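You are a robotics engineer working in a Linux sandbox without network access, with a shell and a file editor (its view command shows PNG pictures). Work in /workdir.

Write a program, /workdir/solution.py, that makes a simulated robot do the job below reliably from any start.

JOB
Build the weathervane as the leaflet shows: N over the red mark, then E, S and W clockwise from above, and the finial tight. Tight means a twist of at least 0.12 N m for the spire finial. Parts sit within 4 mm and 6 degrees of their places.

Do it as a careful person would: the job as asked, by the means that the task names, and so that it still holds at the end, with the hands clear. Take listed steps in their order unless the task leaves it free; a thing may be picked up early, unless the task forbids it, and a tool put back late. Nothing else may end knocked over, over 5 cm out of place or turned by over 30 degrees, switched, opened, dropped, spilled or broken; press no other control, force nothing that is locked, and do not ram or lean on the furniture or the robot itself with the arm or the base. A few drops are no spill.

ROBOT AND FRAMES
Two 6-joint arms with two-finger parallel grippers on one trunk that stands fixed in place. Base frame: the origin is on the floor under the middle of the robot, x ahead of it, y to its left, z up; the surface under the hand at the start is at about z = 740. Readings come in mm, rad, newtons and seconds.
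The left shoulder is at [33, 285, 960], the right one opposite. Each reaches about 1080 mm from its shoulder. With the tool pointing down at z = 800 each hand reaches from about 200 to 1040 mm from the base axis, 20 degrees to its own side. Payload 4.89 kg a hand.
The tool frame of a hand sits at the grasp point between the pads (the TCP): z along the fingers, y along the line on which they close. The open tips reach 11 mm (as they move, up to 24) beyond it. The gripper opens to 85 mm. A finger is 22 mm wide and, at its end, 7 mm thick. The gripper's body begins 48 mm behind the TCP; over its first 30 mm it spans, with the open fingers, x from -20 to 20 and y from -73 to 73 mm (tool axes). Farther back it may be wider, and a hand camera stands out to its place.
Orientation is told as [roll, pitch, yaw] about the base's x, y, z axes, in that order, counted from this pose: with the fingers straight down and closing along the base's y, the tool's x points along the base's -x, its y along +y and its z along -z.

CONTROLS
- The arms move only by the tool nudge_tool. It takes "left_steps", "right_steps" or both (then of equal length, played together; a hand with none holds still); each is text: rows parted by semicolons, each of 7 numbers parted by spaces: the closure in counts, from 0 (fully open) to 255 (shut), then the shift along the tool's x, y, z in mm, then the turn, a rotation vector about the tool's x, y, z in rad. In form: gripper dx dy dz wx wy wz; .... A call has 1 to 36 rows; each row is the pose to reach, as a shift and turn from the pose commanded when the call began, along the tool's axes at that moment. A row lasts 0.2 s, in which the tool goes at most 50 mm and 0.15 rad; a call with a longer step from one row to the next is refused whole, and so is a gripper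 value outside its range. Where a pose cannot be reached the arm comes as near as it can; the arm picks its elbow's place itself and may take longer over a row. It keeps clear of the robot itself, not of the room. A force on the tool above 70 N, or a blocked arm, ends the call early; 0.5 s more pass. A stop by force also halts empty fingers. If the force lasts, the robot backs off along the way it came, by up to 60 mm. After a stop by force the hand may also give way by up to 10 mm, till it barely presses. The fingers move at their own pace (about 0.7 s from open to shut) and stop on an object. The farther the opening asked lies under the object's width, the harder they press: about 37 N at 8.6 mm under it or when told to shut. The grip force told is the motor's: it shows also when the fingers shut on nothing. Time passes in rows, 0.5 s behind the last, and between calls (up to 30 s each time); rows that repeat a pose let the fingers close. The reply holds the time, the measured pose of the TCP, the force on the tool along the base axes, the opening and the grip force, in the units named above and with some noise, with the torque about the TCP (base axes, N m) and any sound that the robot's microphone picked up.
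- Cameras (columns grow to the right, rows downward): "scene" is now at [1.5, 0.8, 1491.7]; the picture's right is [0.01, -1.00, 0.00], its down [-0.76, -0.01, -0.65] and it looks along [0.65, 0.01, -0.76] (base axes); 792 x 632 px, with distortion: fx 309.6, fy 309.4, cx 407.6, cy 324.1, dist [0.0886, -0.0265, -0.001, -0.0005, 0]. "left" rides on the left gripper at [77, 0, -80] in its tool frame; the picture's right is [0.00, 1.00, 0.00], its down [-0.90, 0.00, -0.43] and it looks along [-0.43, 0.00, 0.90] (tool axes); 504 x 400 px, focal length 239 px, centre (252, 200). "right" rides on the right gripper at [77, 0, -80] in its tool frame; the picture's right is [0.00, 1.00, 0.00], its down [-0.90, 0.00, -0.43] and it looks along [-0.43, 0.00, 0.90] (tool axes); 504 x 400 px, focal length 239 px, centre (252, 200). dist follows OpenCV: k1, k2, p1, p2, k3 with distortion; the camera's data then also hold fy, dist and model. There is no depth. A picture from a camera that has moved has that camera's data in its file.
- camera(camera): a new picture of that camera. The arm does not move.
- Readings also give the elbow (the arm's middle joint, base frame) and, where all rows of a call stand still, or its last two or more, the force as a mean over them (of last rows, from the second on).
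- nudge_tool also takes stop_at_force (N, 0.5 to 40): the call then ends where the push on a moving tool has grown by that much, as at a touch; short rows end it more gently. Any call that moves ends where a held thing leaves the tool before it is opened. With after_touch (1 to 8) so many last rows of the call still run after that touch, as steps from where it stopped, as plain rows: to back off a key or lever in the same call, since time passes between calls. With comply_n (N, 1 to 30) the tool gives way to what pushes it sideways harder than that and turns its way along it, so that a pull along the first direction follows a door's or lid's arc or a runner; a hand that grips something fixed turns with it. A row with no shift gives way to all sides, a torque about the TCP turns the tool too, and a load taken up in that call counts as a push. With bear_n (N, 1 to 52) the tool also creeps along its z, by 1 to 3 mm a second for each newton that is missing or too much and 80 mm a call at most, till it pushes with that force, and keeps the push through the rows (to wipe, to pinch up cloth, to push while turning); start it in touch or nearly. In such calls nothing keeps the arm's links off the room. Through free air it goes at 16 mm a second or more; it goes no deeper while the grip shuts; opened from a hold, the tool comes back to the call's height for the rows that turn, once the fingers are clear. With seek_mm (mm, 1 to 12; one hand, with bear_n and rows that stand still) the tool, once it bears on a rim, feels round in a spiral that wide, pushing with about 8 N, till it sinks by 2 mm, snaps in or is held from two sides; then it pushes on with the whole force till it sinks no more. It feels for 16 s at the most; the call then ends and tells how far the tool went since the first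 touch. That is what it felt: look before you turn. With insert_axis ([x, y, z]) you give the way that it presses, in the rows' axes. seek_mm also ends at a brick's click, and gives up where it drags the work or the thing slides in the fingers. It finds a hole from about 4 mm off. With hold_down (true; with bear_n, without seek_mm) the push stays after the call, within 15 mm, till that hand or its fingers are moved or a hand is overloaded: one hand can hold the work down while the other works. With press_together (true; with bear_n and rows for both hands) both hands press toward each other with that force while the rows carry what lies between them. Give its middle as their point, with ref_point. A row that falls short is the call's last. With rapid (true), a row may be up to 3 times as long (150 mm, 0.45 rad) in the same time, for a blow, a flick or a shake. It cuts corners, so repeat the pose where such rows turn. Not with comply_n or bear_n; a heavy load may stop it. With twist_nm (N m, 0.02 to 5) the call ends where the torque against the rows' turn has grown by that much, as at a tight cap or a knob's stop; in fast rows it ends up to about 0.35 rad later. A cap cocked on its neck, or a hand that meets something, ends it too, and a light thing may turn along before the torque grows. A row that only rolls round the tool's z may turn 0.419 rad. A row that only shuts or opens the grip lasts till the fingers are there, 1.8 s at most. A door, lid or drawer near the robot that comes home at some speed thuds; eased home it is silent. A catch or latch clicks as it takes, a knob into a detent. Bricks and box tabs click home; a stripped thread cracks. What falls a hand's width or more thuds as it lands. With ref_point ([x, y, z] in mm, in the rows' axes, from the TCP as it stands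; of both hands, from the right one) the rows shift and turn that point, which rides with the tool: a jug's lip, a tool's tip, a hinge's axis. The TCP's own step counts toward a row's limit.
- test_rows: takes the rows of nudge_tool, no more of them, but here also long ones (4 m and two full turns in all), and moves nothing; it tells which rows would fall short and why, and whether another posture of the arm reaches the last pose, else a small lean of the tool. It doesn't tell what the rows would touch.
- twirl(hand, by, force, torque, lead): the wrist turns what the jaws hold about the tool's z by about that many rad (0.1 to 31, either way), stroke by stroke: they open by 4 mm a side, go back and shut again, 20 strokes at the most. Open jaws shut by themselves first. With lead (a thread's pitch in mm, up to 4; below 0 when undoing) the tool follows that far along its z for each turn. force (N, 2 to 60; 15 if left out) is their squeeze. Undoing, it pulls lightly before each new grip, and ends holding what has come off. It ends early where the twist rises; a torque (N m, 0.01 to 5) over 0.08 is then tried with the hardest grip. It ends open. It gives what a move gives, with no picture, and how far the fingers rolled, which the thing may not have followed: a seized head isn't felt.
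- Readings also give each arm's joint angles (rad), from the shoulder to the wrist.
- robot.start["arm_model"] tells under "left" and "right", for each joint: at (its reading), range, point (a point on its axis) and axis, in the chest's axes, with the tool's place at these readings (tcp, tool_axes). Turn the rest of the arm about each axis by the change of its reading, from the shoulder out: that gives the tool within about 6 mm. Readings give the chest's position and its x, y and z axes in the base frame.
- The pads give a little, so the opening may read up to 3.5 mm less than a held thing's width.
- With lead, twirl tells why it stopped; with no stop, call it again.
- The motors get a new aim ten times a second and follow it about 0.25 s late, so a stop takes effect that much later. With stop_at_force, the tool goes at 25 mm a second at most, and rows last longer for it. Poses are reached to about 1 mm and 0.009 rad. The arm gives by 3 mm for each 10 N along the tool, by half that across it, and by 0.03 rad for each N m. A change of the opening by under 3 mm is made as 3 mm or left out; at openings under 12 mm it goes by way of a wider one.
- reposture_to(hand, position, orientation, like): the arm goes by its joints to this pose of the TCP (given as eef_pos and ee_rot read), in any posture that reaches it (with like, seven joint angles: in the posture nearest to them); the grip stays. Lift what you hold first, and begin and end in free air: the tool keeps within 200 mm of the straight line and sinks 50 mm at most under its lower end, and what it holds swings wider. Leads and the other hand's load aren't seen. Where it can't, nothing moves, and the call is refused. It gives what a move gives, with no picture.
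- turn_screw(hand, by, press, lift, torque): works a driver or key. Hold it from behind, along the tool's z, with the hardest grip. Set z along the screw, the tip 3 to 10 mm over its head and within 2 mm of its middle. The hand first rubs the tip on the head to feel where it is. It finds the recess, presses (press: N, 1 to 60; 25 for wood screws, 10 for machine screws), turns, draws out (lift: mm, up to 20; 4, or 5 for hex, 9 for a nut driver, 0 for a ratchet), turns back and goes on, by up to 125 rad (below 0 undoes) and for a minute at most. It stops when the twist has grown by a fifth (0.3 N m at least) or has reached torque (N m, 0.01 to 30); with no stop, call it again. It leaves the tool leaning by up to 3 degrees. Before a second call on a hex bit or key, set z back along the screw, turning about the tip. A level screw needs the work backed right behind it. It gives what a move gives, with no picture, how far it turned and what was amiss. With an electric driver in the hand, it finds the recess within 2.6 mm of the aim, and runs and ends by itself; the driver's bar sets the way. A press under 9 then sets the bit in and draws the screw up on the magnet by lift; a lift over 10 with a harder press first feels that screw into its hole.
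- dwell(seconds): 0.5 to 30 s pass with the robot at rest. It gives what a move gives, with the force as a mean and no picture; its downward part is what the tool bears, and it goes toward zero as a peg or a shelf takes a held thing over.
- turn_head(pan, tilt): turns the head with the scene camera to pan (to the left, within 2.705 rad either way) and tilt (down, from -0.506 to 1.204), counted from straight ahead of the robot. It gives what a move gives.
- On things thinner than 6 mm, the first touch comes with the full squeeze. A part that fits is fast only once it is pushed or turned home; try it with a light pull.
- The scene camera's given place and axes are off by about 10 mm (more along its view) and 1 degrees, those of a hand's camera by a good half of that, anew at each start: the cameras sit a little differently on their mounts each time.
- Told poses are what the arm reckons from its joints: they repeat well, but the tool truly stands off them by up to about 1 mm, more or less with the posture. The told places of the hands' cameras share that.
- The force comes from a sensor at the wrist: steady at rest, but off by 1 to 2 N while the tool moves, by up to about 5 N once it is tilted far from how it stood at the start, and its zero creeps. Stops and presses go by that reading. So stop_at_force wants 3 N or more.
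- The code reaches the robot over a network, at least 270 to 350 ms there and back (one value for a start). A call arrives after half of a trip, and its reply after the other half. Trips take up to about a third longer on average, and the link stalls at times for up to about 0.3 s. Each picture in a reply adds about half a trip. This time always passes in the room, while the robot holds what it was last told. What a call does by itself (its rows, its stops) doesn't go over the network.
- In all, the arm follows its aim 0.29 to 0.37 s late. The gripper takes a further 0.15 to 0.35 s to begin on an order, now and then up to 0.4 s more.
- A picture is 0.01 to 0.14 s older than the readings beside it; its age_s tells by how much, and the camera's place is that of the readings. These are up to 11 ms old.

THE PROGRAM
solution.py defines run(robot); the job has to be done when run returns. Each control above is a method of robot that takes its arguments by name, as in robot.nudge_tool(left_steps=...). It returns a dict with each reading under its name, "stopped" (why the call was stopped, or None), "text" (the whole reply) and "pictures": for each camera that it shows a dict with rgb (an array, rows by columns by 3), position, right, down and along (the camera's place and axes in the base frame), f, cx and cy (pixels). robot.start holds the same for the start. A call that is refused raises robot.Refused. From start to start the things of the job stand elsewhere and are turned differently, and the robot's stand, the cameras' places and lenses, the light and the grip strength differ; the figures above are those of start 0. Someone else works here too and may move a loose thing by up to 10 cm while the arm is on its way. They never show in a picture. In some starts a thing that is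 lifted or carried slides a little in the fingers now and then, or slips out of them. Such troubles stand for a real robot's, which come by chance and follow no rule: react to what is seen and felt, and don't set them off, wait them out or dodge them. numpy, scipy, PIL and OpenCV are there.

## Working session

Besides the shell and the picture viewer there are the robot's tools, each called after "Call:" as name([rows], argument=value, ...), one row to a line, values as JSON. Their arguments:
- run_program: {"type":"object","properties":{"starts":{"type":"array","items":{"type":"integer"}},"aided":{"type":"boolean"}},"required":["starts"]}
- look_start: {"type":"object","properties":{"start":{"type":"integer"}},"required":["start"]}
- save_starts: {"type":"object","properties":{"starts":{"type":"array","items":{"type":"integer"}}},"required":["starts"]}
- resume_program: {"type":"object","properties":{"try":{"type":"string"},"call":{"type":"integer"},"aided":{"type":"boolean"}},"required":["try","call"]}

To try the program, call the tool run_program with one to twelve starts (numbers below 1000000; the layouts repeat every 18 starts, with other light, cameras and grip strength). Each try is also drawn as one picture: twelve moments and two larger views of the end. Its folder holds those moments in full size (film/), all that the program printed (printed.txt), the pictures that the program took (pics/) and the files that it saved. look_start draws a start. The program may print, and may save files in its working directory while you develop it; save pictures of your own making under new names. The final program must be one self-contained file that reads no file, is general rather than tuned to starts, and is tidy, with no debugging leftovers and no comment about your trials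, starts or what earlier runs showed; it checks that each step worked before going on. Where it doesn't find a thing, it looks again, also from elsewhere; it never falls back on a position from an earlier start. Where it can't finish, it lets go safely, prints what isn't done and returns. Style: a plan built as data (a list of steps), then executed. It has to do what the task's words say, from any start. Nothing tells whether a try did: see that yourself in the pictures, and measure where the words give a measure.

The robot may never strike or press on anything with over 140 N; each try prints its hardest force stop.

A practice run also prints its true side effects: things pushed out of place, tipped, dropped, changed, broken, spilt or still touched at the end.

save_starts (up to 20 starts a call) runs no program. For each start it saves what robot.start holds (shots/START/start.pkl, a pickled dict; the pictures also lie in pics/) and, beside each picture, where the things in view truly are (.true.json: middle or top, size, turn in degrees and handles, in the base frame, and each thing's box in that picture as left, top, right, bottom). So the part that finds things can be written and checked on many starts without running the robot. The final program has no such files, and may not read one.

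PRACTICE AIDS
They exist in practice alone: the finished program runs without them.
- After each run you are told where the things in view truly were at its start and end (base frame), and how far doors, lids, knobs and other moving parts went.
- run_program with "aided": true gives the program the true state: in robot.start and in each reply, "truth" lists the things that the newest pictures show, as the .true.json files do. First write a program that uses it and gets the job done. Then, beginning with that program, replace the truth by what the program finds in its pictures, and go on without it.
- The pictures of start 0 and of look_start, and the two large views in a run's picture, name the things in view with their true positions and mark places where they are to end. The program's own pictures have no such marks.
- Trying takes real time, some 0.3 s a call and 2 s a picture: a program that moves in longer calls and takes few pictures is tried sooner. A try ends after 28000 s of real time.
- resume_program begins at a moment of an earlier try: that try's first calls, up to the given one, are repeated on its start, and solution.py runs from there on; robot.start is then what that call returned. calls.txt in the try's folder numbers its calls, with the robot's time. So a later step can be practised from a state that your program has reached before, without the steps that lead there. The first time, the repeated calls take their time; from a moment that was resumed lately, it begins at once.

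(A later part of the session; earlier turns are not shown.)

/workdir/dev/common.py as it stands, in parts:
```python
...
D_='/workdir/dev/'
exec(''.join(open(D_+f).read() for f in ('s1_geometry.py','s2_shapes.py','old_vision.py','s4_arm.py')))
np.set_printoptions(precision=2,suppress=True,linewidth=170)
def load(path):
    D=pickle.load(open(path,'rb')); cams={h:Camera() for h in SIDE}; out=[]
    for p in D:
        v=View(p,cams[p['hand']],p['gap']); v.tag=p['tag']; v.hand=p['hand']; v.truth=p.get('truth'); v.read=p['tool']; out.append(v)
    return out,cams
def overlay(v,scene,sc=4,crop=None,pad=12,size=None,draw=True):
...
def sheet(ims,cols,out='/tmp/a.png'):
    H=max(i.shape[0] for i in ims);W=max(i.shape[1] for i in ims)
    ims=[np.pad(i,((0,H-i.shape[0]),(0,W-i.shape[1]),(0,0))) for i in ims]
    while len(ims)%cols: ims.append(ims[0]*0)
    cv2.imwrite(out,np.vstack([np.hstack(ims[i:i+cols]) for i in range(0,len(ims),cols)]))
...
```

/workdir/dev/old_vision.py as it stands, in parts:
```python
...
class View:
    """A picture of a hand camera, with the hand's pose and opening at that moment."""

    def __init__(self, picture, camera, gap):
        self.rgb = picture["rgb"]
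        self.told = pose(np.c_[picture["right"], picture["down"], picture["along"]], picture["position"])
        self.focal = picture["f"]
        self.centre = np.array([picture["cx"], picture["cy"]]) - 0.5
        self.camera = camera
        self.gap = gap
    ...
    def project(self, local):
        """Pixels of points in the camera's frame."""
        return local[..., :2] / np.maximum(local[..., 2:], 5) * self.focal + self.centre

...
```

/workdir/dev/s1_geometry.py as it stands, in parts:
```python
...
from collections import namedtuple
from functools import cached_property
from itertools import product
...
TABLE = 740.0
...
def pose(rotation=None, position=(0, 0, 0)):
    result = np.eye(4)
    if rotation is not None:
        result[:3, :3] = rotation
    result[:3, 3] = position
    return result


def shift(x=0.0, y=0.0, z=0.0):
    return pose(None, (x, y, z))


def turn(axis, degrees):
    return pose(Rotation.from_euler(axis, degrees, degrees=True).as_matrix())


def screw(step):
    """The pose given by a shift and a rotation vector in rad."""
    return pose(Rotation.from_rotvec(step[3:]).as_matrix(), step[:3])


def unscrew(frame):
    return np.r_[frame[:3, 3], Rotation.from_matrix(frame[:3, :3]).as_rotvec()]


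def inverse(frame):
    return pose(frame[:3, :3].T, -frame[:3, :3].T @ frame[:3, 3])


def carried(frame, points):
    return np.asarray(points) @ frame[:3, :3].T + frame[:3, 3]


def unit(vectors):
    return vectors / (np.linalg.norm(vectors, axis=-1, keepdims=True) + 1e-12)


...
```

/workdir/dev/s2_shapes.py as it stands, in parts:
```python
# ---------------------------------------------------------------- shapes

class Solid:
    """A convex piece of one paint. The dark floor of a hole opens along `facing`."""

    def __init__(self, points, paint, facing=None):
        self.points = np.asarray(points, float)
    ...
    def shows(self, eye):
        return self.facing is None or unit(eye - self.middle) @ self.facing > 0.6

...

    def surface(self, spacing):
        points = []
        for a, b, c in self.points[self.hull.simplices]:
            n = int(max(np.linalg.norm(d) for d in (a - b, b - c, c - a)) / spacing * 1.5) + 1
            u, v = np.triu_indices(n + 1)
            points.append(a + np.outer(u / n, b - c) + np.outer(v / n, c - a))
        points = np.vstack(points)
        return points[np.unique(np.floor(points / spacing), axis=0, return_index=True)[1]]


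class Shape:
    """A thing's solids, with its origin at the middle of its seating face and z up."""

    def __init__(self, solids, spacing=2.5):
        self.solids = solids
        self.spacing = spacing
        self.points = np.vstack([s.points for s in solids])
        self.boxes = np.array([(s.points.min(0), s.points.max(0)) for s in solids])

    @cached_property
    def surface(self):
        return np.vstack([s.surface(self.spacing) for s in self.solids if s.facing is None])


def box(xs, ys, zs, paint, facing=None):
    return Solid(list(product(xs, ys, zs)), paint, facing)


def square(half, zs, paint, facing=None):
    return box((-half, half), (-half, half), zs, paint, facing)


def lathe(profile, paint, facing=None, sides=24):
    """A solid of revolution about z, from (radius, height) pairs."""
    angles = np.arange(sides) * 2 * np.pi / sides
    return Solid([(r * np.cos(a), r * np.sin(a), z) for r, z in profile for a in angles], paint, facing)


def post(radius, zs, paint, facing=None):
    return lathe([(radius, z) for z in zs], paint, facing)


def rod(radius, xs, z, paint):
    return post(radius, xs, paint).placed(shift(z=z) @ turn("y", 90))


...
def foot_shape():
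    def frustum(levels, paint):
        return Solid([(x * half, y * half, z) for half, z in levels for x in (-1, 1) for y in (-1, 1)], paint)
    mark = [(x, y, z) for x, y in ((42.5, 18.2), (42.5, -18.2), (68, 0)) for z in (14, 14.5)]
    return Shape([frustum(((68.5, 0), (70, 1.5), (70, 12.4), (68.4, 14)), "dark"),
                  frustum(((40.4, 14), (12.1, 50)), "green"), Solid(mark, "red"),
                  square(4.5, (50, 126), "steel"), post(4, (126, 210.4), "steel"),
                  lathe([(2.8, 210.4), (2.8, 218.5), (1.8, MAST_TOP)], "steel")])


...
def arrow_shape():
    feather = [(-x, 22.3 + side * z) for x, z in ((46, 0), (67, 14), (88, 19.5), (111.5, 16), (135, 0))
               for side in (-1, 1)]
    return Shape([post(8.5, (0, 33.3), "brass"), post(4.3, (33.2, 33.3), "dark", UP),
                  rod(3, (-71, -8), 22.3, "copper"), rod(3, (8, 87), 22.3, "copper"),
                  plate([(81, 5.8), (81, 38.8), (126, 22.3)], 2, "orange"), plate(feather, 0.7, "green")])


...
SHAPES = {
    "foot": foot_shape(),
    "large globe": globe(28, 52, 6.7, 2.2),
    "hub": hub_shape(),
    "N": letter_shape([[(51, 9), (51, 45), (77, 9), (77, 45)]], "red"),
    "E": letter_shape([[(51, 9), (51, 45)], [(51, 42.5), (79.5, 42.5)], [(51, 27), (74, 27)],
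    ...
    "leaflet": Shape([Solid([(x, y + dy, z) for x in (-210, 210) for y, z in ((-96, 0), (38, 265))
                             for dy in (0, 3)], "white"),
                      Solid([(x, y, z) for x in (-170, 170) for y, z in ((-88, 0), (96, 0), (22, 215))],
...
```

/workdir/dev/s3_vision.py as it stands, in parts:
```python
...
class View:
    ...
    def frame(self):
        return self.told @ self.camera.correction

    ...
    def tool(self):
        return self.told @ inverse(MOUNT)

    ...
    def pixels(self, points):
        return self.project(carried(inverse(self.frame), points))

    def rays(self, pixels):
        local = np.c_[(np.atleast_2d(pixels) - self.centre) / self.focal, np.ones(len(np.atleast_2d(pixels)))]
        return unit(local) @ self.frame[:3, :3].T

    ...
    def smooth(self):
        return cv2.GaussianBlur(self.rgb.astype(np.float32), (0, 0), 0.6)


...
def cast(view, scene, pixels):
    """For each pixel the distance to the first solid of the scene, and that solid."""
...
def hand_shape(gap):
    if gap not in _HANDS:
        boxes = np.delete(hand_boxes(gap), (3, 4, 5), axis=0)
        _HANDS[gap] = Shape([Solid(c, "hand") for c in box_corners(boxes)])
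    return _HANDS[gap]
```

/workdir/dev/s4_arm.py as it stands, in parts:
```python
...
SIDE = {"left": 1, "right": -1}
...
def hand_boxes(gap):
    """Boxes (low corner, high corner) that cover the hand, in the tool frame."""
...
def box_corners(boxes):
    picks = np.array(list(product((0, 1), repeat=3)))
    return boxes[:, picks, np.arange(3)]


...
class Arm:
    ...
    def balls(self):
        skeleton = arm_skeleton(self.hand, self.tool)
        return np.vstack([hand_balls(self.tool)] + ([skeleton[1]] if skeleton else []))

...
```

```bash
cd /workdir/dev; cat >> common.py <<'E'
CAL=pickle.load(open('/workdir/dev/cal.pkl','rb'))
def loadall(r):
    V,c=load(r+'/data.pkl')
    for v in V: v.told[:3,3]+=v.read[:3,3]-v.tool[:3,3]
    for h in c: c[h].correction=CAL[r][0][h]
    return V,CAL[r][1]
E
cat > /tmp/v4.py <<'E'
exec(open('/workdir/dev/common.py').read())
def render(v,scene):
    items=[]
    for sh,f in scene:
        T=inverse(v.frame)@f
        for s in sh.solids:
            L=carried(T,s.points)
            if L[:,2].min()>10: items.append((np.linalg.norm(L.mean(0))+(1000 if s.radius>90 else 300 if s.radius>45 and s.paint=='green' else 0),L,s.paint))
    return items
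PA=['table','wood','copper','brass','green','red','dark','white','steel','orange','hand']
rng=np.random.default_rng(0); S=[]
for ri,r in enumerate(CAL):
    V,P=loadall(r); scene=[(SHAPES[n],f) for n,f in P.items()]
    for vi,v in enumerate(V):
        sc=scene+[(hand_shape(85),v.tool)]
        px=[rng.uniform((3,3),(500,396),(300,2))]
        for n,f in P.items():
            if 'board' in n or n=='leaflet': continue
            q=SHAPES[n].surface; q=v.pixels(carried(f,q[rng.integers(len(q),size=40)])); px.append(q[((q>3)&(q<(500,396))).all(1)])
        px=np.round(np.vstack(px)); al=np.vstack([px+d for d in ((0,0),(1.3,0),(-1.3,0),(0,1.3),(0,-1.3))])
        dep,so=cast(v,sc,al); lab=np.array([PA.index(s.paint) if s else 0 for s in so]).reshape(5,-1); ok=(lab==lab[0]).all(0)
        leaf=np.array([s in SHAPES['leaflet'].solids for s in so[:len(px)]])
        ra=v.rays(px); g=v.frame[:3,3]+ra*((740-v.frame[2,3])/np.minimum(ra[:,2],-1e-3))[:,None]
        ok&=~leaf&((lab[0]>0)|((g[:,0]>400)&(g[:,0]<1030)&(abs(g[:,1])<530)))
        i=px[ok].astype(int); S.append(np.c_[v.smooth[i[:,1],i[:,0]],lab[0][ok],np.full(ok.sum(),ri*2+(v.hand=='right')),np.full(ok.sum(),vi),np.full(ok.sum(),v.tag=='survey')])
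np.save('/tmp/S.npy',np.vstack(S))
E
time python /tmp/v4.py; cat > /tmp/v5.py <<'E'
import numpy as np,cv2
np.set_printoptions(precision=2,suppress=True,linewidth=170)
PA=['table','wood','copper','brass','green','red','dark','white','steel','orange','hand']
S=np.load('/tmp/S.npy'); L=np.log(S[:,:3]+6)
for c in range(20):
    m=(S[:,4]==c); w=np.median(L[m&(S[:,3]==0)&(S[:,6]==1)],axis=0); 
    print(c,np.exp(w)-6,[int(np.median(S[m&(S[:,3]==0)&(S[:,5]==k),1])) for k in np.unique(S[m,5])],[int(np.median(S[m&(S[:,3]==10)&(S[:,5]==k),1])) for k in np.unique(S[m,5])][:8]) if c%3==0 else 0
    L[m]-=w
F=np.c_[L[:,0]-L[:,1],L[:,1]-L[:,2],L[:,1]]
np.save('/tmp/F.npy',F)
ims=[]
for k,p in enumerate(PA):
    f=F[S[:,3]==k]; print(p,len(f),np.percentile(f,[5,50,95],axis=0).T.ravel())
col=[(128,128,128),(60,140,200),(0,0,255),(0,255,255),(0,255,0),(255,0,255),(255,0,0),(255,255,255),(255,200,100),(0,128,255)]
im=np.zeros((700,2000,3),np.uint8); rng=np.random.default_rng(0)
idx=np.concatenate([rng.choice(np.where(S[:,3]==k)[0],3000) for k in range(10)]); rng.shuffle(idx)
for i in idx:
    u,v,l=F[i]
    cv2.circle(im,(int(400+u*400),int(500-v*330)),0,col[int(S[i,3])],-1)
    cv2.circle(im,(int(1200+v*400),int(200-l*200)),0,col[int(S[i,3])],-1)
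cv2.imwrite('/tmp/a.png',im)
E
python /tmp/v5.py
```

```text
0 [111.09 110.85  93.13] [126, 102, 110, 117, 121, 116, 125, 118, 114, 100, 106, 105, 94, 126, 122, 105, 114, 94, 113, 99, 94] [46, 36, 40, 45, 72, 36, 77, 35]
3 [123.69 121.15 107.72] [123, 112, 122, 100, 112, 110, 110, 101, 116, 124, 108, 133, 99, 127, 115, 106, 103] [36, 30, 53, 30, 35, 66, 25, 20]
6 [149.69 142.25 119.73] [145, 136, 142, 131, 144, 130, 134, 128, 132, 127, 144, 127, 120, 105, 94, 129, 127, 115, 101, 114, 100] [40, 42, 62, 39, 42, 48, 41, 44]
9 [156.68 153.15 138.8 ] [156, 141, 156, 128, 144, 135, 144, 138, 146, 123, 152, 127, 132, 156, 138, 136, 113] [37, 100, 67, 37, 38, 95, 34, 40]
12 [159.87 150.11 118.71] [159, 145, 147, 144, 163, 159, 151, 143, 135, 150, 128, 167, 148, 133, 153, 173, 157, 142, 143, 144] [79, 49, 59, 75, 49, 64, 43, 45]
15 [148.83 141.7  116.72] [160, 135, 140, 141, 140, 148, 156, 149, 151, 146, 137, 150, 130, 167, 143, 149, 139] [57, 47, 49, 41, 35, 43, 39, 46]
18 [130.75 126.01 105.52] [133, 121, 126, 128, 133, 120, 117, 125, 113, 94, 139, 132, 121, 115, 128, 122, 105, 126, 115, 102] [36, 37, 38, 37, 28, 22, 29, 21]
table 38232 [-0.01  0.    0.02 -0.03  0.    0.03 -0.38 -0.03  0.17]
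wood 18357 [ 0.09  0.12  0.15  0.11  0.16  0.24 -0.83 -0.21  0.06]
copper 8792 [ 0.21  0.36  0.42  0.11  0.24  0.37 -0.96 -0.64  0.08]
brass 15695 [ 0.06  0.13  0.24  0.23  0.48  0.76 -0.89 -0.45  0.17]
green 5384 [-0.54 -0.49 -0.21 -0.01  0.05  0.11 -0.88 -0.44 -0.07]
red 896 [ 0.37  0.97  1.19 -0.12 -0.01  0.15 -1.38 -0.95 -0.44]
dark 7823 [-0.05 -0.01  0.1  -0.13 -0.08  0.17 -1.56 -1.08 -0.7 ]
white 3428 [-0.02 -0.    0.05 -0.08 -0.05  0.05 -0.43  0.12  0.37]
steel 1076 [-0.16 -0.06 -0.02 -0.18 -0.1  -0.01 -0.79 -0.47 -0.09]
orange 661 [ 0.17  0.35  0.42  0.19  0.71  0.93 -0.73 -0.51 -0.16]
hand 32496 [-0.08 -0.02  0.13 -0.17 -0.07  0.2  -1.9  -1.12  0.18]
real	0m6.200s
user	0m6.314s
sys	0m0.160s
```

View /tmp/a.png

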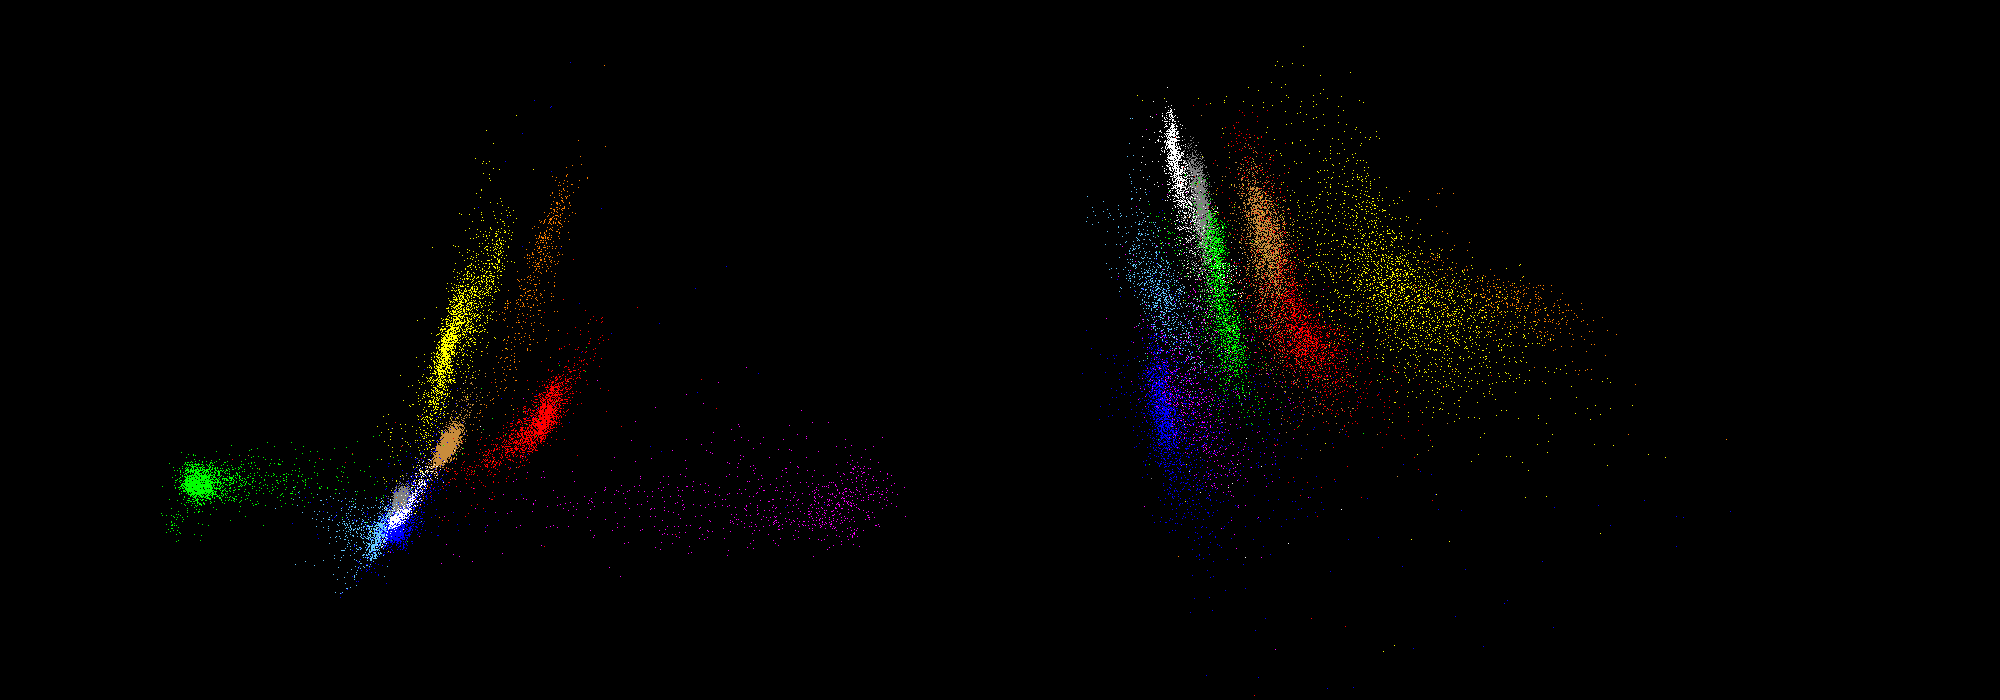

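```bash
cd /workdir/dev; cat > /tmp/v6.py <<'E'
exec(open('/workdir/dev/common.py').read())
def ramp(x,a,b): return np.clip((x-a)/(b-a),0,1)
def paints(v,tone):
    r,g,b=np.moveaxis(np.log(v.smooth+6)-tone,2,0); warm,yellow=r-g,g-b
    green=ramp(-warm,.14,.28); red=ramp(warm-1.2*yellow,.25,.45)
    copper=ramp(warm-.7*yellow,.05,.12)*ramp(warm,.14,.22)*(1-red)
    brass=ramp(yellow-warm,.08,.18)*ramp(yellow,.12,.22)*(1-green)
    plain=np.clip(1-green-red-copper-brass,0,1)
    dark=ramp(-g,.5,.8)*plain*(1-ramp(warm+yellow,.25,.4))
    wood=ramp(warm+yellow,.12,.22)*(plain-dark)
    grey=plain-dark-wood
    white=grey*ramp(g-3*yellow,.1,.3)*ramp(g,-.25,-.05)
    steel=grey*ramp(-warm-yellow,.05,.12)*ramp(-g,0,.2)
    return dict(wood=wood,copper=copper,brass=brass,green=green,red=red,dark=dark,white=white,steel=steel)
col=dict(wood=(60,100,150),copper=(0,80,255),brass=(0,255,255),green=(0,255,0),red=(255,0,255),dark=(255,0,0),white=(255,255,255),steel=(255,200,100))
ims=[]
R=list(CAL)
for r in [R[i] for i in (0,1,7,9)]:
    V,P=loadall(r)
    for h,k in (('left',2),('right',0)):
        vs=[v for v in V if v.hand==h and v.tag=='survey']
        tone=np.median(np.log(np.vstack([v.smooth[:230].reshape(-1,3) for v in vs])+6),axis=0)
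        A=np.log(np.vstack([v.smooth[:230].reshape(-1,3) for v in vs])+6); ch=np.median(A-A[:,1:2],axis=0); tone=ch+np.median(A[:,1])
        v=vs[k]; pm=paints(v,tone); print(np.exp(tone)-6)
        ims+=[overlay(v,[(SHAPES[n],P[n]) for n in ('leaflet','globe board','letter board')],1,(0,0,504,400)),sum(pm[k][...,None]*np.array(col[k]) for k in pm).clip(0,255).astype(np.uint8)[::-1,::-1]]
sheet(ims,4)
E
python /tmp/v6.py
```

```text
[107.94 107.12  89.94]
[123.86 116.4   95.15]
[109.38 105.16  94.42]
[119.28 117.17 104.71]
[136.28 126.07 102.71]
[156.93 148.55 122.69]
[129.12 124.58 104.68]
[148.4  143.3  120.69]
```

View /tmp/a.png

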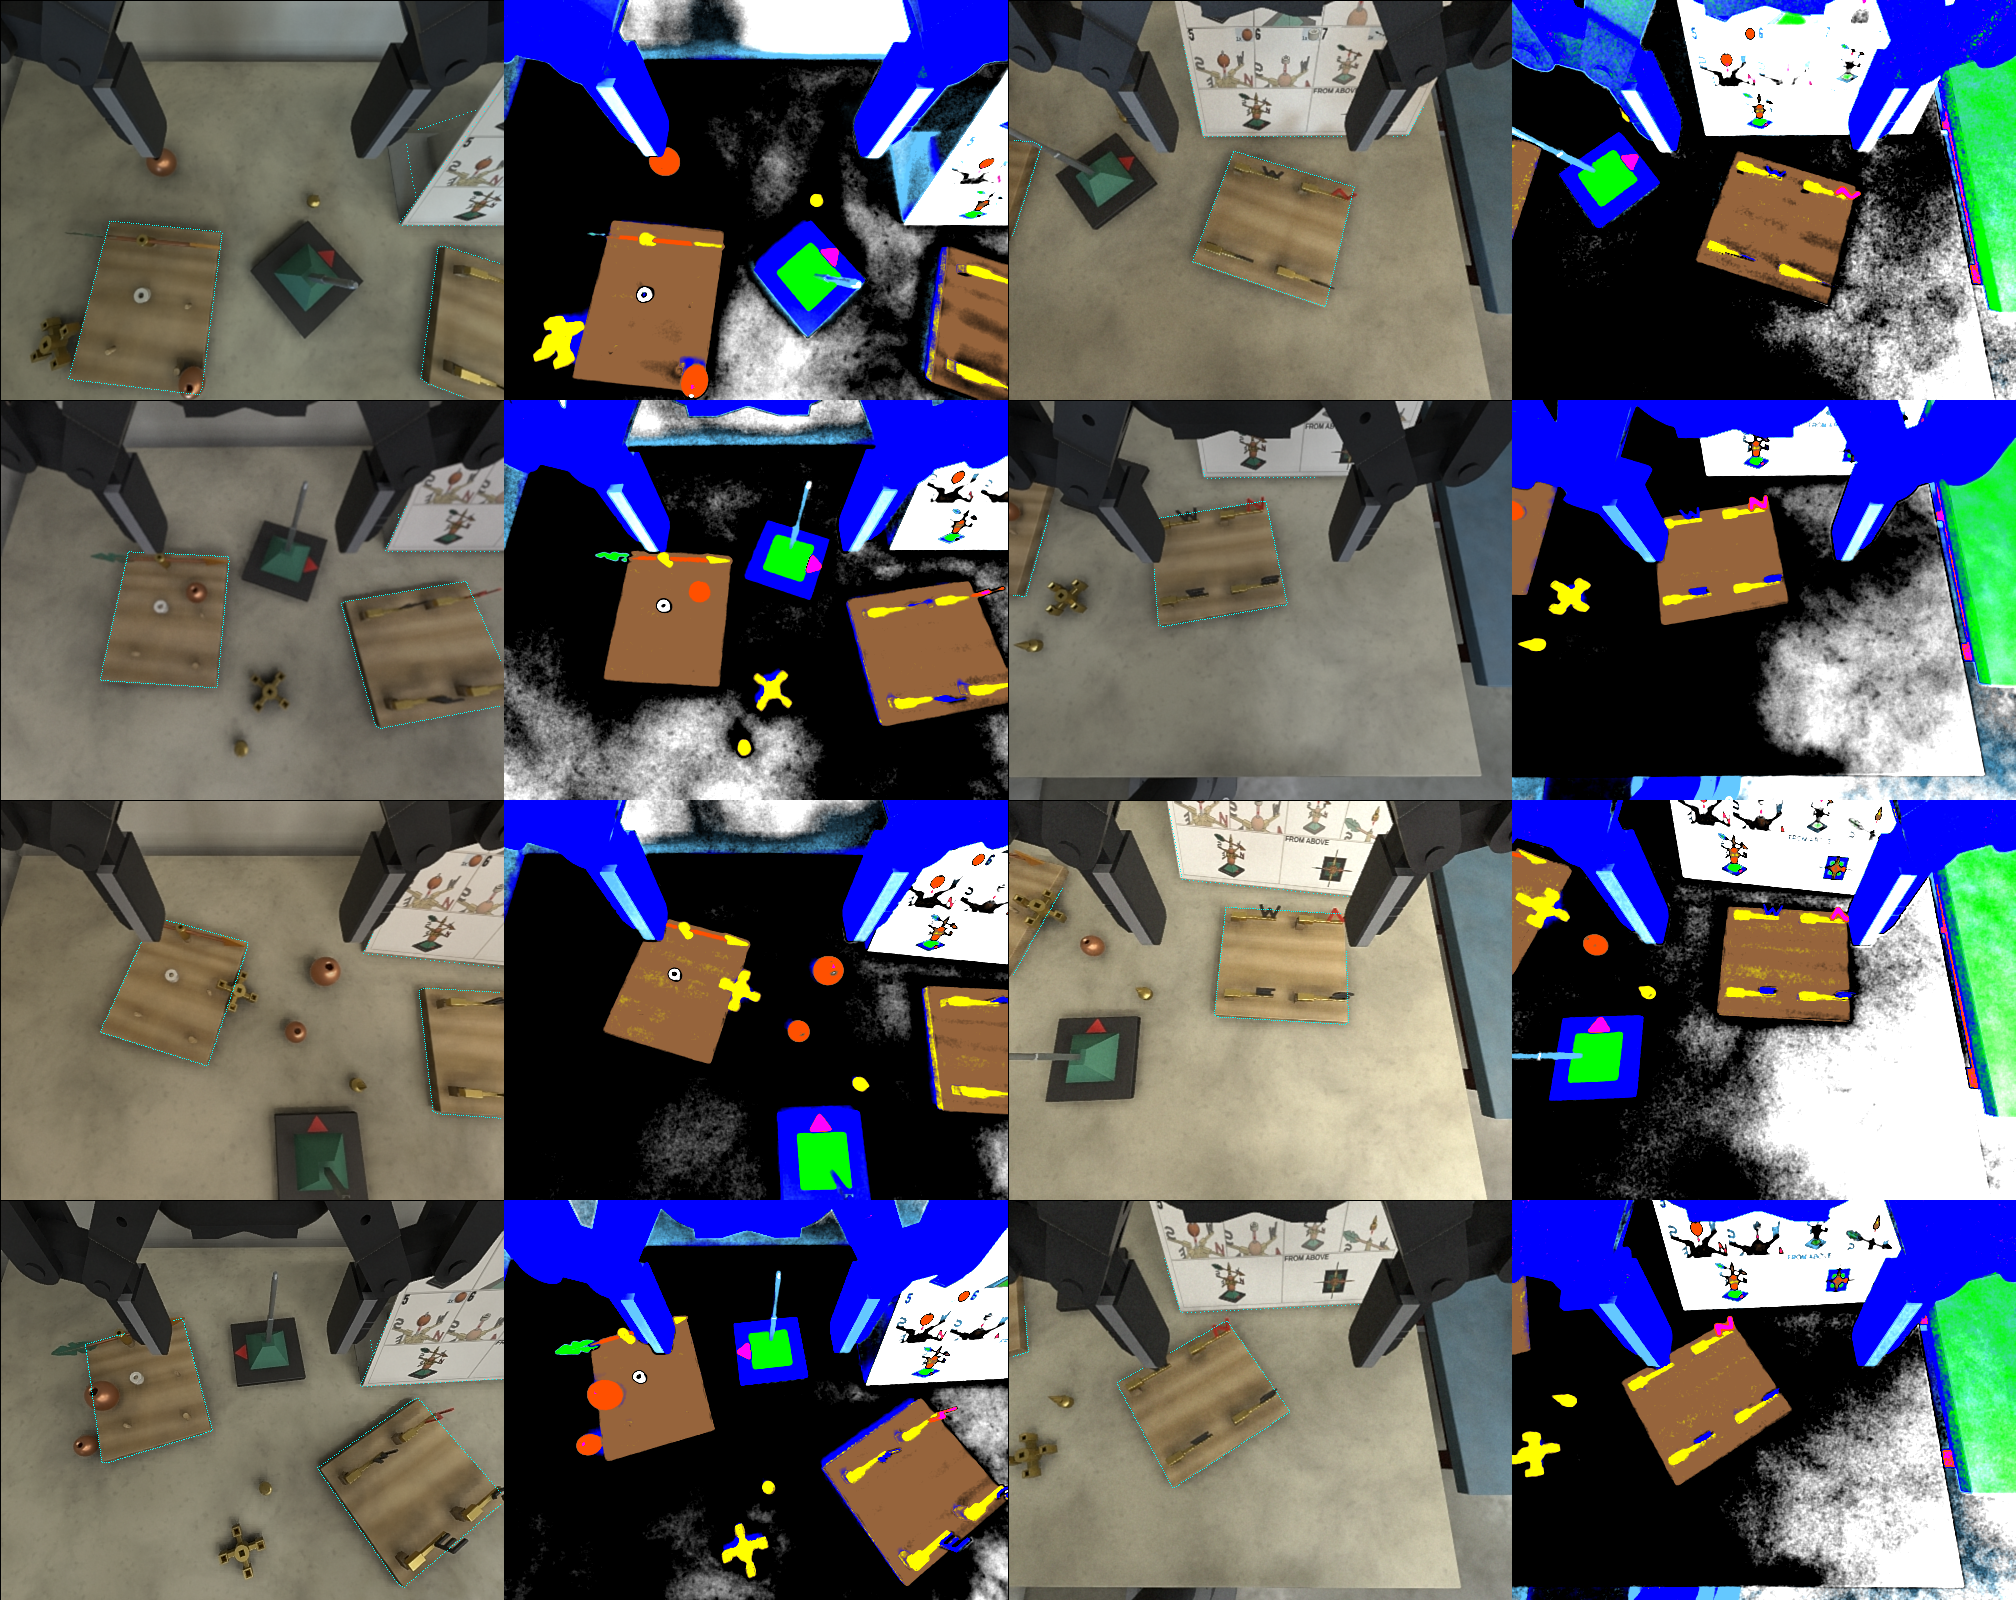

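```bash
cd /workdir/dev; python - <<'E'
s=open('s2_shapes.py').read()
old=s[s.index('class Shape:'):s.index('def box(xs')]
new='''class Shape:
    """A thing's solids, with its origin at the middle of its seating face and z up."""

    def __init__(self, solids, spacing=2.5):
        self.solids = solids
        self.spacing = spacing
        self.points = np.vstack([s.points for s in solids])
        self.boxes = np.array([(s.points.min(0), s.points.max(0)) for s in solids])
        self.middle = self.boxes[0].mean(0)

    @cached_property
    def surface(self):
        return np.vstack([s.surface(self.spacing) for s in self.solids if s.facing is None])

    @cached_property
    def skin(self):
        """Outer points with their normals and paints; small solids get more than their share."""
        random = np.random.default_rng(0)
        shares = np.sqrt([s.hull.area for s in self.solids])
        rows = []
        for solid, share in zip(self.solids, shares / shares.sum()):
            points, normals = solid.scatter(int(500 * share) + 1, random)
            for other in self.solids:
                if other is not solid and solid.facing is None:
                    sunk = 0 if other.facing is None else (points - other.middle) @ other.facing
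                    probes = points + 0.3 * normals if other.facing is None else (
                        points - np.outer(np.where(abs(sunk) < 3, sunk, 0), other.facing))
                    outside = ~other.holds(probes)
                    points, normals = points[outside], normals[outside]
            rows.append(np.c_[points, normals, np.full(len(points), PAINTS.index(solid.paint))])
        rows = np.vstack(rows).astype(np.float32)
        return rows[:, :3], rows[:, 3:6], rows[:, 6].astype(int)


'''
s=s.replace(old,new)
s=s.replace('''    def surface(self, spacing):
''','''    def holds(self, points):
        return (points @ self.planes[:, :3].T + self.planes[:, 3]).max(1) < 0

    def scatter(self, count, random):
        """Random points of the surface and their normals."""
        corners, normals = self.points[self.hull.simplices], self.hull.equations[:, :3]
        areas = np.linalg.norm(np.cross(corners[:, 1] - corners[:, 0], corners[:, 2] - corners[:, 0]), axis=1)
        if self.facing is not None:
            areas = areas * (normals @ self.facing > 0.9)
        picks = np.searchsorted(np.cumsum(areas), (np.arange(count) + 0.5) / count * areas.sum())
        return np.einsum("nk,nkj->nj", random.dirichlet((1, 1, 1), count), corners[picks]), normals[picks]

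    def surface(self, spacing):
''')
s=s.replace('''# ---------------------------------------------------------------- shapes

''','''# ---------------------------------------------------------------- shapes

PAINTS = ("wood", "copper", "brass", "green", "red", "dark", "white", "steel", "paper")


''')
s=s.replace('2, "orange")','2, "brass")').replace('for dy in (0, 3)], "white")','for dy in (0, 3)], "paper")')
s=s.replace('''    return Shape([frustum(((68.5, 0), (70, 1.5), (70, 12.4), (68.4, 14)), "dark"),
                  frustum(((40.4, 14), (12.1, 50)), "green"), Solid(mark, "red"),''','''    return Shape([frustum(((40.4, 14), (12.1, 50)), "green"), Solid(mark, "red"),
                  frustum(((68.5, 0), (70, 1.5), (70, 12.4), (68.4, 14)), "dark"),''')
open('s2_shapes.py','w').write(s)
E
cat > s3_vision.py <<'E'
# ---------------------------------------------------------------- pictures

MOUNT = shift(77, 0, -80.4) @ turn("y", -25.49) @ turn("z", 90)
Thing = namedtuple("Thing", "shape frame")
Outline = namedtuple("Outline", "points pixels normals paints")


def ramp(values, low, high):
    return np.clip((values - low) / (high - low), 0, 1)


class Camera:
    """What is learnt of a hand camera: its offset from the told place, and the table's colour in it."""

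    def __init__(self):
        self.correction = np.eye(4)
        self.tone = np.zeros(3, np.float32)

    def balance(self, views):
        spots = np.array(list(product(range(400, 1000, 15), range(-500, 500, 15), [TABLE])))
        colours = np.log(np.vstack([view.read(view.smooth, spots)[view.sees(spots)] for view in views]) + 6)
        self.tone = np.median(colours - colours[:, 1:2], axis=0) + np.median(colours[:, 1])


class View:
    """A picture of a hand camera, with the hand's pose and opening at that moment."""

    def __init__(self, picture, camera, tcp, gap):
        self.smooth = cv2.GaussianBlur(picture["rgb"].astype(np.float32), (0, 0), 0.6)
        self.size = np.array(self.smooth.shape[1::-1])
        self.focal = picture["f"]
        self.centre = np.array([picture["cx"], picture["cy"]]) - 0.5
        axes = np.c_[picture["right"], picture["down"], picture["along"]]
        self.tool = pose(axes @ MOUNT[:3, :3].T, tcp)
        self.camera = camera
        self.hand = Thing(hand_shape(round(gap)), self.tool)

    @property
    def frame(self):
        return self.tool @ MOUNT @ self.camera.correction

    def project(self, local):
        """Pixels of points in the camera's frame."""
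        return local[..., :2] / np.maximum(local[..., 2:], 5) * self.focal + self.centre

    def pixels(self, points):
        return self.project(carried(inverse(self.frame), points))

    def rays(self, pixels):
        return unit(np.c_[(pixels - self.centre) / self.focal, np.ones(len(pixels))]) @ self.frame[:3, :3].T

    def read(self, image, points):
        columns, rows = np.clip(self.pixels(points).round(), 0, self.size - 1).astype(int).T
        return image[rows, columns]

    def sees(self, points):
        return self.read(self.open, points) > 0

    def cover(self, things):
        """The pixels that the things' solids cover, for each paint."""
        masks = np.zeros((len(PAINTS), *self.size[::-1]), np.uint8)
        for shape, frame in things:
            for solid in shape.solids:
                local = carried(inverse(self.frame) @ frame, solid.points)
                if local[:, 2].max() > 20:
                    corners = cv2.convexHull(self.project(local).round().astype(np.int32))
                    cv2.fillConvexPoly(masks[PAINTS.index(solid.paint)], corners, 1)
        return masks

    @property
    def open(self):
        """The pixels that show the room rather than the hand."""
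        hidden = cv2.dilate(self.cover([self.hand]).max(0), np.ones((5, 5)))
        return np.pad(1 - hidden[1:-1, 1:-1], 1)

    @cached_property
    def paints(self):
        """For each paint and pixel, how much the pixel looks like that paint, from 0 to 1."""
        r, light, b = np.moveaxis(np.log(self.smooth + 6) - self.camera.tone, 2, 0)
        warm, yellow = r - light, light - b
        green = ramp(-warm, 0.14, 0.28) * ramp(yellow, -0.2, -0.1)
        red = ramp(warm - 1.2 * yellow, 0.25, 0.45)
        copper = ramp(warm - 0.7 * yellow, 0.05, 0.12) * ramp(warm, 0.14, 0.22) * (1 - red)
        brass = ramp(yellow - warm, 0.08, 0.18) * ramp(yellow, 0.12, 0.22) * (1 - green)
        plain = np.clip(1 - green - red - copper - brass, 0, 1)
        dark = plain * ramp(-light, 0.5, 0.8) * ramp(-warm - yellow, -0.4, -0.25)
        wood = (plain - dark) * ramp(warm + yellow, 0.08, 0.18)
        grey = plain - dark - wood
        around = cv2.medianBlur(self.smooth[:, :, 1].astype(np.uint8), 81)
        white = grey * ramp(0.3 * np.log((self.smooth[:, :, 1] + 6) / (around + 6.0)) - yellow, 0.025, 0.06)
        steel = grey * ramp(-warm - yellow, 0.05, 0.12) * ramp(-light, -0.1, 0.1)
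        sheet = grey * ramp(-yellow, 0.02, 0.05) * ramp(light, -0.3, -0.1)
        ink = cv2.morphologyEx(self.smooth[:, :, 1], cv2.MORPH_BLACKHAT, np.ones((7, 7))) > 20
        paper = cv2.morphologyEx(sheet, cv2.MORPH_CLOSE, np.ones((9, 9)))
        paper *= ramp(cv2.GaussianBlur(paper * ink, (0, 0), 20), 0.005, 0.02)
        return np.array([wood, copper, brass, green, red, dark, white, steel, paper], np.float32)

    def evidence(self, others):
        """For and against each paint, from 1 to -1; nothing where the hand or other things are seen."""
        masks = np.array([cv2.dilate(mask, np.ones((5, 5))) for mask in self.cover(others)])
        return (2 * self.paints - 1) * self.open * (1 - np.minimum(2 * (masks * self.paints).max(0), 1))

    def cast(self, things, pixels):
        """For each pixel the distance to the first solid of the things, and that solid."""
        rays = self.rays(pixels)
        depth, first = np.full(len(rays), np.inf), np.full(len(rays), None)
        for shape, frame in (self.hand, *things):
            eye, local = carried(inverse(frame), self.frame[:3, 3]), rays @ frame[:3, :3]
            for solid in shape.in_line(eye, local):
                entry = solid.entry(eye, local)
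                first[entry < depth] = solid
                depth = np.minimum(depth, entry)
        return depth, first

    def outline(self, thing, others):
        """Visible points of the thing's outlines, with their outward normals in the picture."""
        to_camera = inverse(self.frame) @ thing.frame
        eye = inverse(to_camera)[:3, 3]
        points, normals, solids = [], [], []
        for solid in thing.shape.solids:
            local = carried(to_camera, solid.points)
            if local[:, 2].min() < 10 or not solid.shows(eye):
                continue
            pixels = self.project(local)
            a = cv2.convexHull(pixels.astype(np.float32), returnPoints=False)[:, 0]
            b = np.roll(a, -1)
            lengths = np.linalg.norm(pixels[b] - pixels[a], axis=1)
            ends = np.cumsum(lengths)
            marks = np.arange(1, ends[-1], max(2, ends[-1] / 250))
            edge = np.searchsorted(ends, marks)
            share = ((ends[edge] - marks) / lengths[edge])[:, None]
            points.append(solid.points[a[edge]] * share + solid.points[b[edge]] * (1 - share))
            normals.append(unit(pixels[b[edge]] - pixels[a[edge]])[:, ::-1] * (1, -1))
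            solids += [solid] * len(edge)
        if not solids:
            return None
        points, normals, solids = np.vstack(points), np.vstack(normals), np.array(solids)
        pixels = self.project(carried(to_camera, points))
        depth, met = self.cast([thing, *others], np.vstack([pixels - 0.4 * normals, pixels + 2 * normals]))
        count = len(points)
        keep = (met[:count] == solids) & [not b or b.paint != a.paint for a, b in zip(solids, met[count:])]
        keep &= ((depth[count:] > np.linalg.norm(points - eye, axis=1) - 6)
                 | [s.facing is not None for s in solids])
        keep &= ((pixels > 3) & (pixels < self.size - 4)).all(1)
        paints = np.array([PAINTS.index(s.paint) for s in solids])
        return Outline(points[keep], pixels[keep], normals[keep], paints[keep]) if keep.any() else None

    def edges(self, line, reach):
        """How far along its normal each outline point's edge lies, and how clear that edge is."""
        steps = np.arange(-reach - 3, reach + 3.1, 0.5)
        spots = (line.pixels[:, None] + line.normals[:, None] * steps[:, None]).astype(np.float32)
        colour = cv2.remap(self.smooth, spots, None, cv2.INTER_CUBIC, borderMode=cv2.BORDER_REPLICATE)
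        change = colour[:, 7:-5] - colour[:, 5:-7]
        grey = change.mean(2, keepdims=True)
        strength = np.sqrt(grey[..., 0] ** 2 + 4 * ((change - grey) ** 2).sum(2))
        columns, rows = np.moveaxis(np.clip(spots.round(), 0, self.size - 1).astype(int), 2, 0)
        paint = self.paints[line.paints[:, None], rows, columns]
        inside = np.maximum(paint[:, 2:-10], paint[:, 4:-8])
        trust = 0.1 + np.clip(inside - np.minimum(paint[:, 9:-3], paint[:, 12:]), 0, 1)
        steps, each = steps[6:-6], np.arange(len(spots))
        peak = (strength[:, 1:-1] >= np.maximum(strength[:, :-2], strength[:, 2:]))
        merit = (np.sqrt(strength) * trust * np.exp(-(steps / reach) ** 2))[:, 1:-1] * peak
        best = 1 + merit.argmax(1)
        before, top, after = (strength[each, best + k] for k in (-1, 0, 1))
        offset = steps[best] + 0.25 * np.clip((before - after) / np.minimum(before - 2 * top + after, -1e-6), -1, 1)
        return offset, peak.any(1) * ramp(top, 0, 8) ** 2 * np.minimum(2 * trust[each, best], 1)


@lru_cache(maxsize=None)
def hand_shape(gap):
    return Shape([Solid(corners, "dark") for corners in box_corners(np.delete(hand_boxes(gap), (3, 4, 5), axis=0))])


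# ---------------------------------------------------------------- fitting

def fit(thing, views, others, slack, pivot=None, reaches=(6, 4, 3, 2), camera=None):
    """The pose that lays the thing's outlines on the pictures' edges, and the share of them that match.

    slack holds the expected shifts and turns along the pivot's axes. A given camera is calibrated too.
    """
    shape, frame = thing
    pivot = frame @ shift(*shape.middle) if pivot is None else pivot
    stiffness = 1 / np.r_[slack[:3], np.radians(slack[3:]), 8, 8, 8, 0.012, 0.012, 0.012] ** 2
    moved, matched = np.zeros(6), 0.0
    for reach in reaches:
        rows = []
        for view in views:
            line = view.outline(Thing(shape, frame), others)
            if line:
                local = carried(inverse(view.frame) @ frame, line.points)
                pull = np.c_[line.normals, -(line.normals * local[:, :2]).sum(1) / local[:, 2]]
                pull *= view.focal / local[:, 2:]
                to_pivot = inverse(pivot @ screw(moved)) @ view.frame
                along = pull @ to_pivot[:3, :3].T
                mount = -np.c_[pull, np.cross(local, pull)] * (view.camera is camera)
                rows.append(np.c_[along, np.cross(carried(to_pivot, local), along), mount,
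                                  np.transpose(view.edges(line, reach))])
        if not rows:
            return frame, 0.0
        slopes, offsets, clarity = np.split(np.vstack(rows), (12, 13), axis=1)
        offsets, clarity = offsets[:, 0], clarity[:, 0]
        so_far = np.r_[moved, unscrew(camera.correction) if camera else np.zeros(6)]
        step = np.zeros(12)
        for scale in reach / np.array([2, 2, 3, 4, 4, 4]):
            weights = 0.25 * clarity / (1 + ((offsets - slopes @ step) / scale) ** 2)
            step = np.linalg.solve(slopes.T @ (slopes * weights[:, None]) + np.diag(stiffness),
                                   slopes.T @ (weights * offsets) - stiffness * so_far)
        moved = unscrew(screw(moved) @ screw(step[:6]))
        frame = pivot @ screw(moved) @ inverse(pivot) @ thing.frame
        if camera:
            camera.correction = camera.correction @ screw(step[6:])
        matched = np.mean(clarity * (abs(offsets - slopes @ step) < 1.2))
    return frame, matched


def support(thing, views, others):
    """The share of the thing's visible skin that shows its paint; zero if too little is in view."""
    points, normals, paints = thing.shape.skin
    points, normals = carried(thing.frame, points), normals @ thing.frame[:3, :3].T
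    seen = total = 0.0
    for view in views:
        sight = view.frame[:3, 3] - points
        distance = np.linalg.norm(sight, axis=1)
        weights = np.maximum((unit(sight) * normals).sum(1), 0) * view.sees(points)
        weights *= view.cast([thing, *others], view.pixels(points))[0] > distance - 8
        seen += weights @ view.read(np.moveaxis(view.paints, 0, 2), points)[np.arange(len(points)), paints]
        total += weights.sum()
    return seen / total if total > 10 else 0.0


def scores(shape, frames, clues):
    """For each pose, how much the clues (pairs of view and evidence) speak for the shape standing so."""
    points, normals, paints = shape.skin
    result = np.zeros(len(frames))
    for view, evidence in clues:
        relative = (inverse(view.frame) @ frames).astype(np.float32)
        x, y, z = np.moveaxis(relative[:, :3, :3] @ points.T + relative[:, :3, 3:], 1, 0)
        zoom = np.float32(view.focal) / np.maximum(z, 5)
        columns, rows = (np.clip(a * zoom + np.float32(c + 0.5), 0, n - 1).astype(np.int32)
                         for a, c, n in zip((x, y), view.centre, view.size))
        sight = -np.einsum("nji,nj->ni", relative[:, :3, :3], relative[:, :3, 3]) - shape.middle
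        result += (np.maximum(unit(sight) @ normals.T, 0) * evidence[paints, rows, columns]).sum(1)
    return result


def jiggled(frames, middle, spread, random):
    """The poses shifted and turned at random about a point of theirs, along the room's axes."""
    steps = random.normal(size=(len(frames), 6)) * spread
    result = frames.copy()
    result[:, :3, :3] = Rotation.from_rotvec(steps[:, 3:], degrees=True).as_matrix() @ frames[:, :3, :3]
    result[:, :3, 3] += steps[:, :3] + (frames - result)[:, :3, :3] @ middle
    return result


def anneal(shape, frames, clues, spread):
    """The best pose that grows out of the given ones by ever finer random changes, and its score."""
    random = np.random.default_rng(0)
    for share in (1, 0.7, 0.5, 0.35, 0.25, 0.15, 0.1):
        frames = frames[np.argsort(-scores(shape, frames, clues))[:20]]
        frames = np.vstack([frames, jiggled(np.repeat(frames, 15, axis=0), shape.middle,
                                            share * np.array(spread), random)])
    final = scores(shape, frames, clues)
    return frames[final.argmax()], final.max()


def sightings(shape, clues, spots, count):
    """The spots where most views show the paint of the shape's first solid, well apart from each other."""
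    paint = PAINTS.index(shape.solids[0].paint)
    votes = sum(view.read(cv2.GaussianBlur(evidence[paint], (0, 0), 1.5), spots) for view, evidence in clues)
    found = []
    while len(found) < count and votes.max() > 0.3:
        found.append(spots[votes.argmax()])
        votes[np.linalg.norm((spots - found[-1])[:, :2], axis=1) < max(25, 0.7 * shape.solids[0].radius)] = 0
    return found
E
sed -i 's/from functools import cached_property/from functools import cached_property, lru_cache/' s1_geometry.py
python - <<'E'
s=open('/workdir/dev/s2_shapes.py').read()
s=s.replace('''        self.middle = self.boxes[0].mean(0)
''','''        self.middle = self.boxes[0].mean(0)
        self.balls = np.array([(*s.middle, s.radius) for s in solids])

    def in_line(self, eye, rays):
        """The solids that some of the unit rays may meet."""
        towards = self.balls[:, :3] - eye
        nearest = (towards @ rays.T).max(1)
        met = (towards ** 2).sum(1) - np.maximum(nearest, 0) ** 2 < self.balls[:, 3] ** 2
        return [solid for solid, hit in zip(self.solids, met) if hit]
''')
open('/workdir/dev/s2_shapes.py','w').write(s)
E
cat > c2.py <<'E'
import pickle,sys,os,time
D_='/workdir/dev/'
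exec(''.join(open(D_+f).read() for f in ('s1_geometry.py','s2_shapes.py','s3_vision.py','s4_arm.py')+(('s5_world.py',) if os.path.exists(D_+'s5_world.py') else ())))
np.set_printoptions(precision=2,suppress=True,linewidth=170)
NAMES={'foot':'weathervane foot','large globe':'large globe','hub':'compass hub','small globe':'small globe','ring':'nylon bearing ring','arrow':'wind arrow','N':'north arm','E':'east arm','S':'south arm','W':'west arm','finial':'spire finial','globe board':'globe board','letter board':'letter board','leaflet':'weathervane leaflet'}
CAL=pickle.load(open('/workdir/dev/cal.pkl','rb'))
def loadall(r,cal=True):
    D=pickle.load(open(r+'/data.pkl','rb')); cams={h:Camera() for h in SIDE}; V=[]
    for p in D:
        v=View(p,cams[p['hand']],p['tool'][:3,3],p['gap']); v.tag=p['tag']; v.side=p['hand']; v.truth=p.get('truth'); v.rgb=p['rgb']; V.append(v)
    for h in cams:
        if cal: cams[h].correction=CAL[r][0][h]
        cams[h].balance([v for v in V if v.side==h and v.tag=='survey'])
    return V,CAL[r][1],cams
def overlay(v,scene,sc=4,crop=None,pad=12,size=None,draw=True,others=()):
    Os=[v.outline(Thing(*t),[x for x in scene if x is not t]+list(others)) for t in scene]; Os=[o for o in Os if o]
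    P=np.vstack([o.pixels for o in Os]) if Os else np.array([[252,200.]])
    if crop is None:
        c=(P.min(0)+P.max(0))/2; r=(P.max(0)-P.min(0)).max()/2+pad; crop=np.r_[c-r,c+r]
    if size: sc=size/(crop[2]-crop[0])
    W,H=int(round((crop[2]-crop[0])*sc)),int(round((crop[3]-crop[1])*sc))
    M=np.array([[-sc,0,crop[2]*sc],[0,-sc,crop[3]*sc]],float)
    im=cv2.warpAffine(v.smooth[:,:,::-1].astype(np.uint8),M,(W,H),flags=cv2.INTER_CUBIC)
    if draw:
      for q in P@M[:,:2].T+M[:,2]: cv2.circle(im,(int(round(q[0])),int(round(q[1]))),0 if sc<3 else 1,(255,255,0),-1)
    return im
def sheet(ims,cols,out='/tmp/a.png'):
    H=max(i.shape[0] for i in ims);W=max(i.shape[1] for i in ims)
    ims=[np.pad(i,((0,H-i.shape[0]),(0,W-i.shape[1]),(0,0))) for i in ims]
    while len(ims)%cols: ims.append(ims[0]*0)
    cv2.imwrite(out,np.vstack([np.hstack(ims[i:i+cols]) for i in range(0,len(ims),cols)]))
COL=np.array([(60,100,150),(0,80,255),(0,255,255),(0,255,0),(255,0,255),(255,0,0),(255,255,255),(255,200,100),(0,110,0)])
def painted(v): return (np.einsum('phw,pc->hwc',v.paints,COL).clip(0,255)*(0.4+0.6*v.open[...,None])).astype(np.uint8)[::-1,::-1]
E
cat > /tmp/v7.py <<'E'
exec(open('/workdir/dev/c2.py').read())
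R=list(CAL); ims=[]
for r in [R[i] for i in (0,1,7,9)]:
    V,P,c=loadall(r)
    for h,k in (('left',2),('right',0),('right',1),('left',0)):
        v=[v for v in V if v.side==h and v.tag=='survey'][k]; t=time.time(); v.paints; t=time.time()-t
        ims+=[painted(v)]
print(t)
sheet(ims,4)
E
python /tmp/v7.py
```

```text
0.015620708465576172
```

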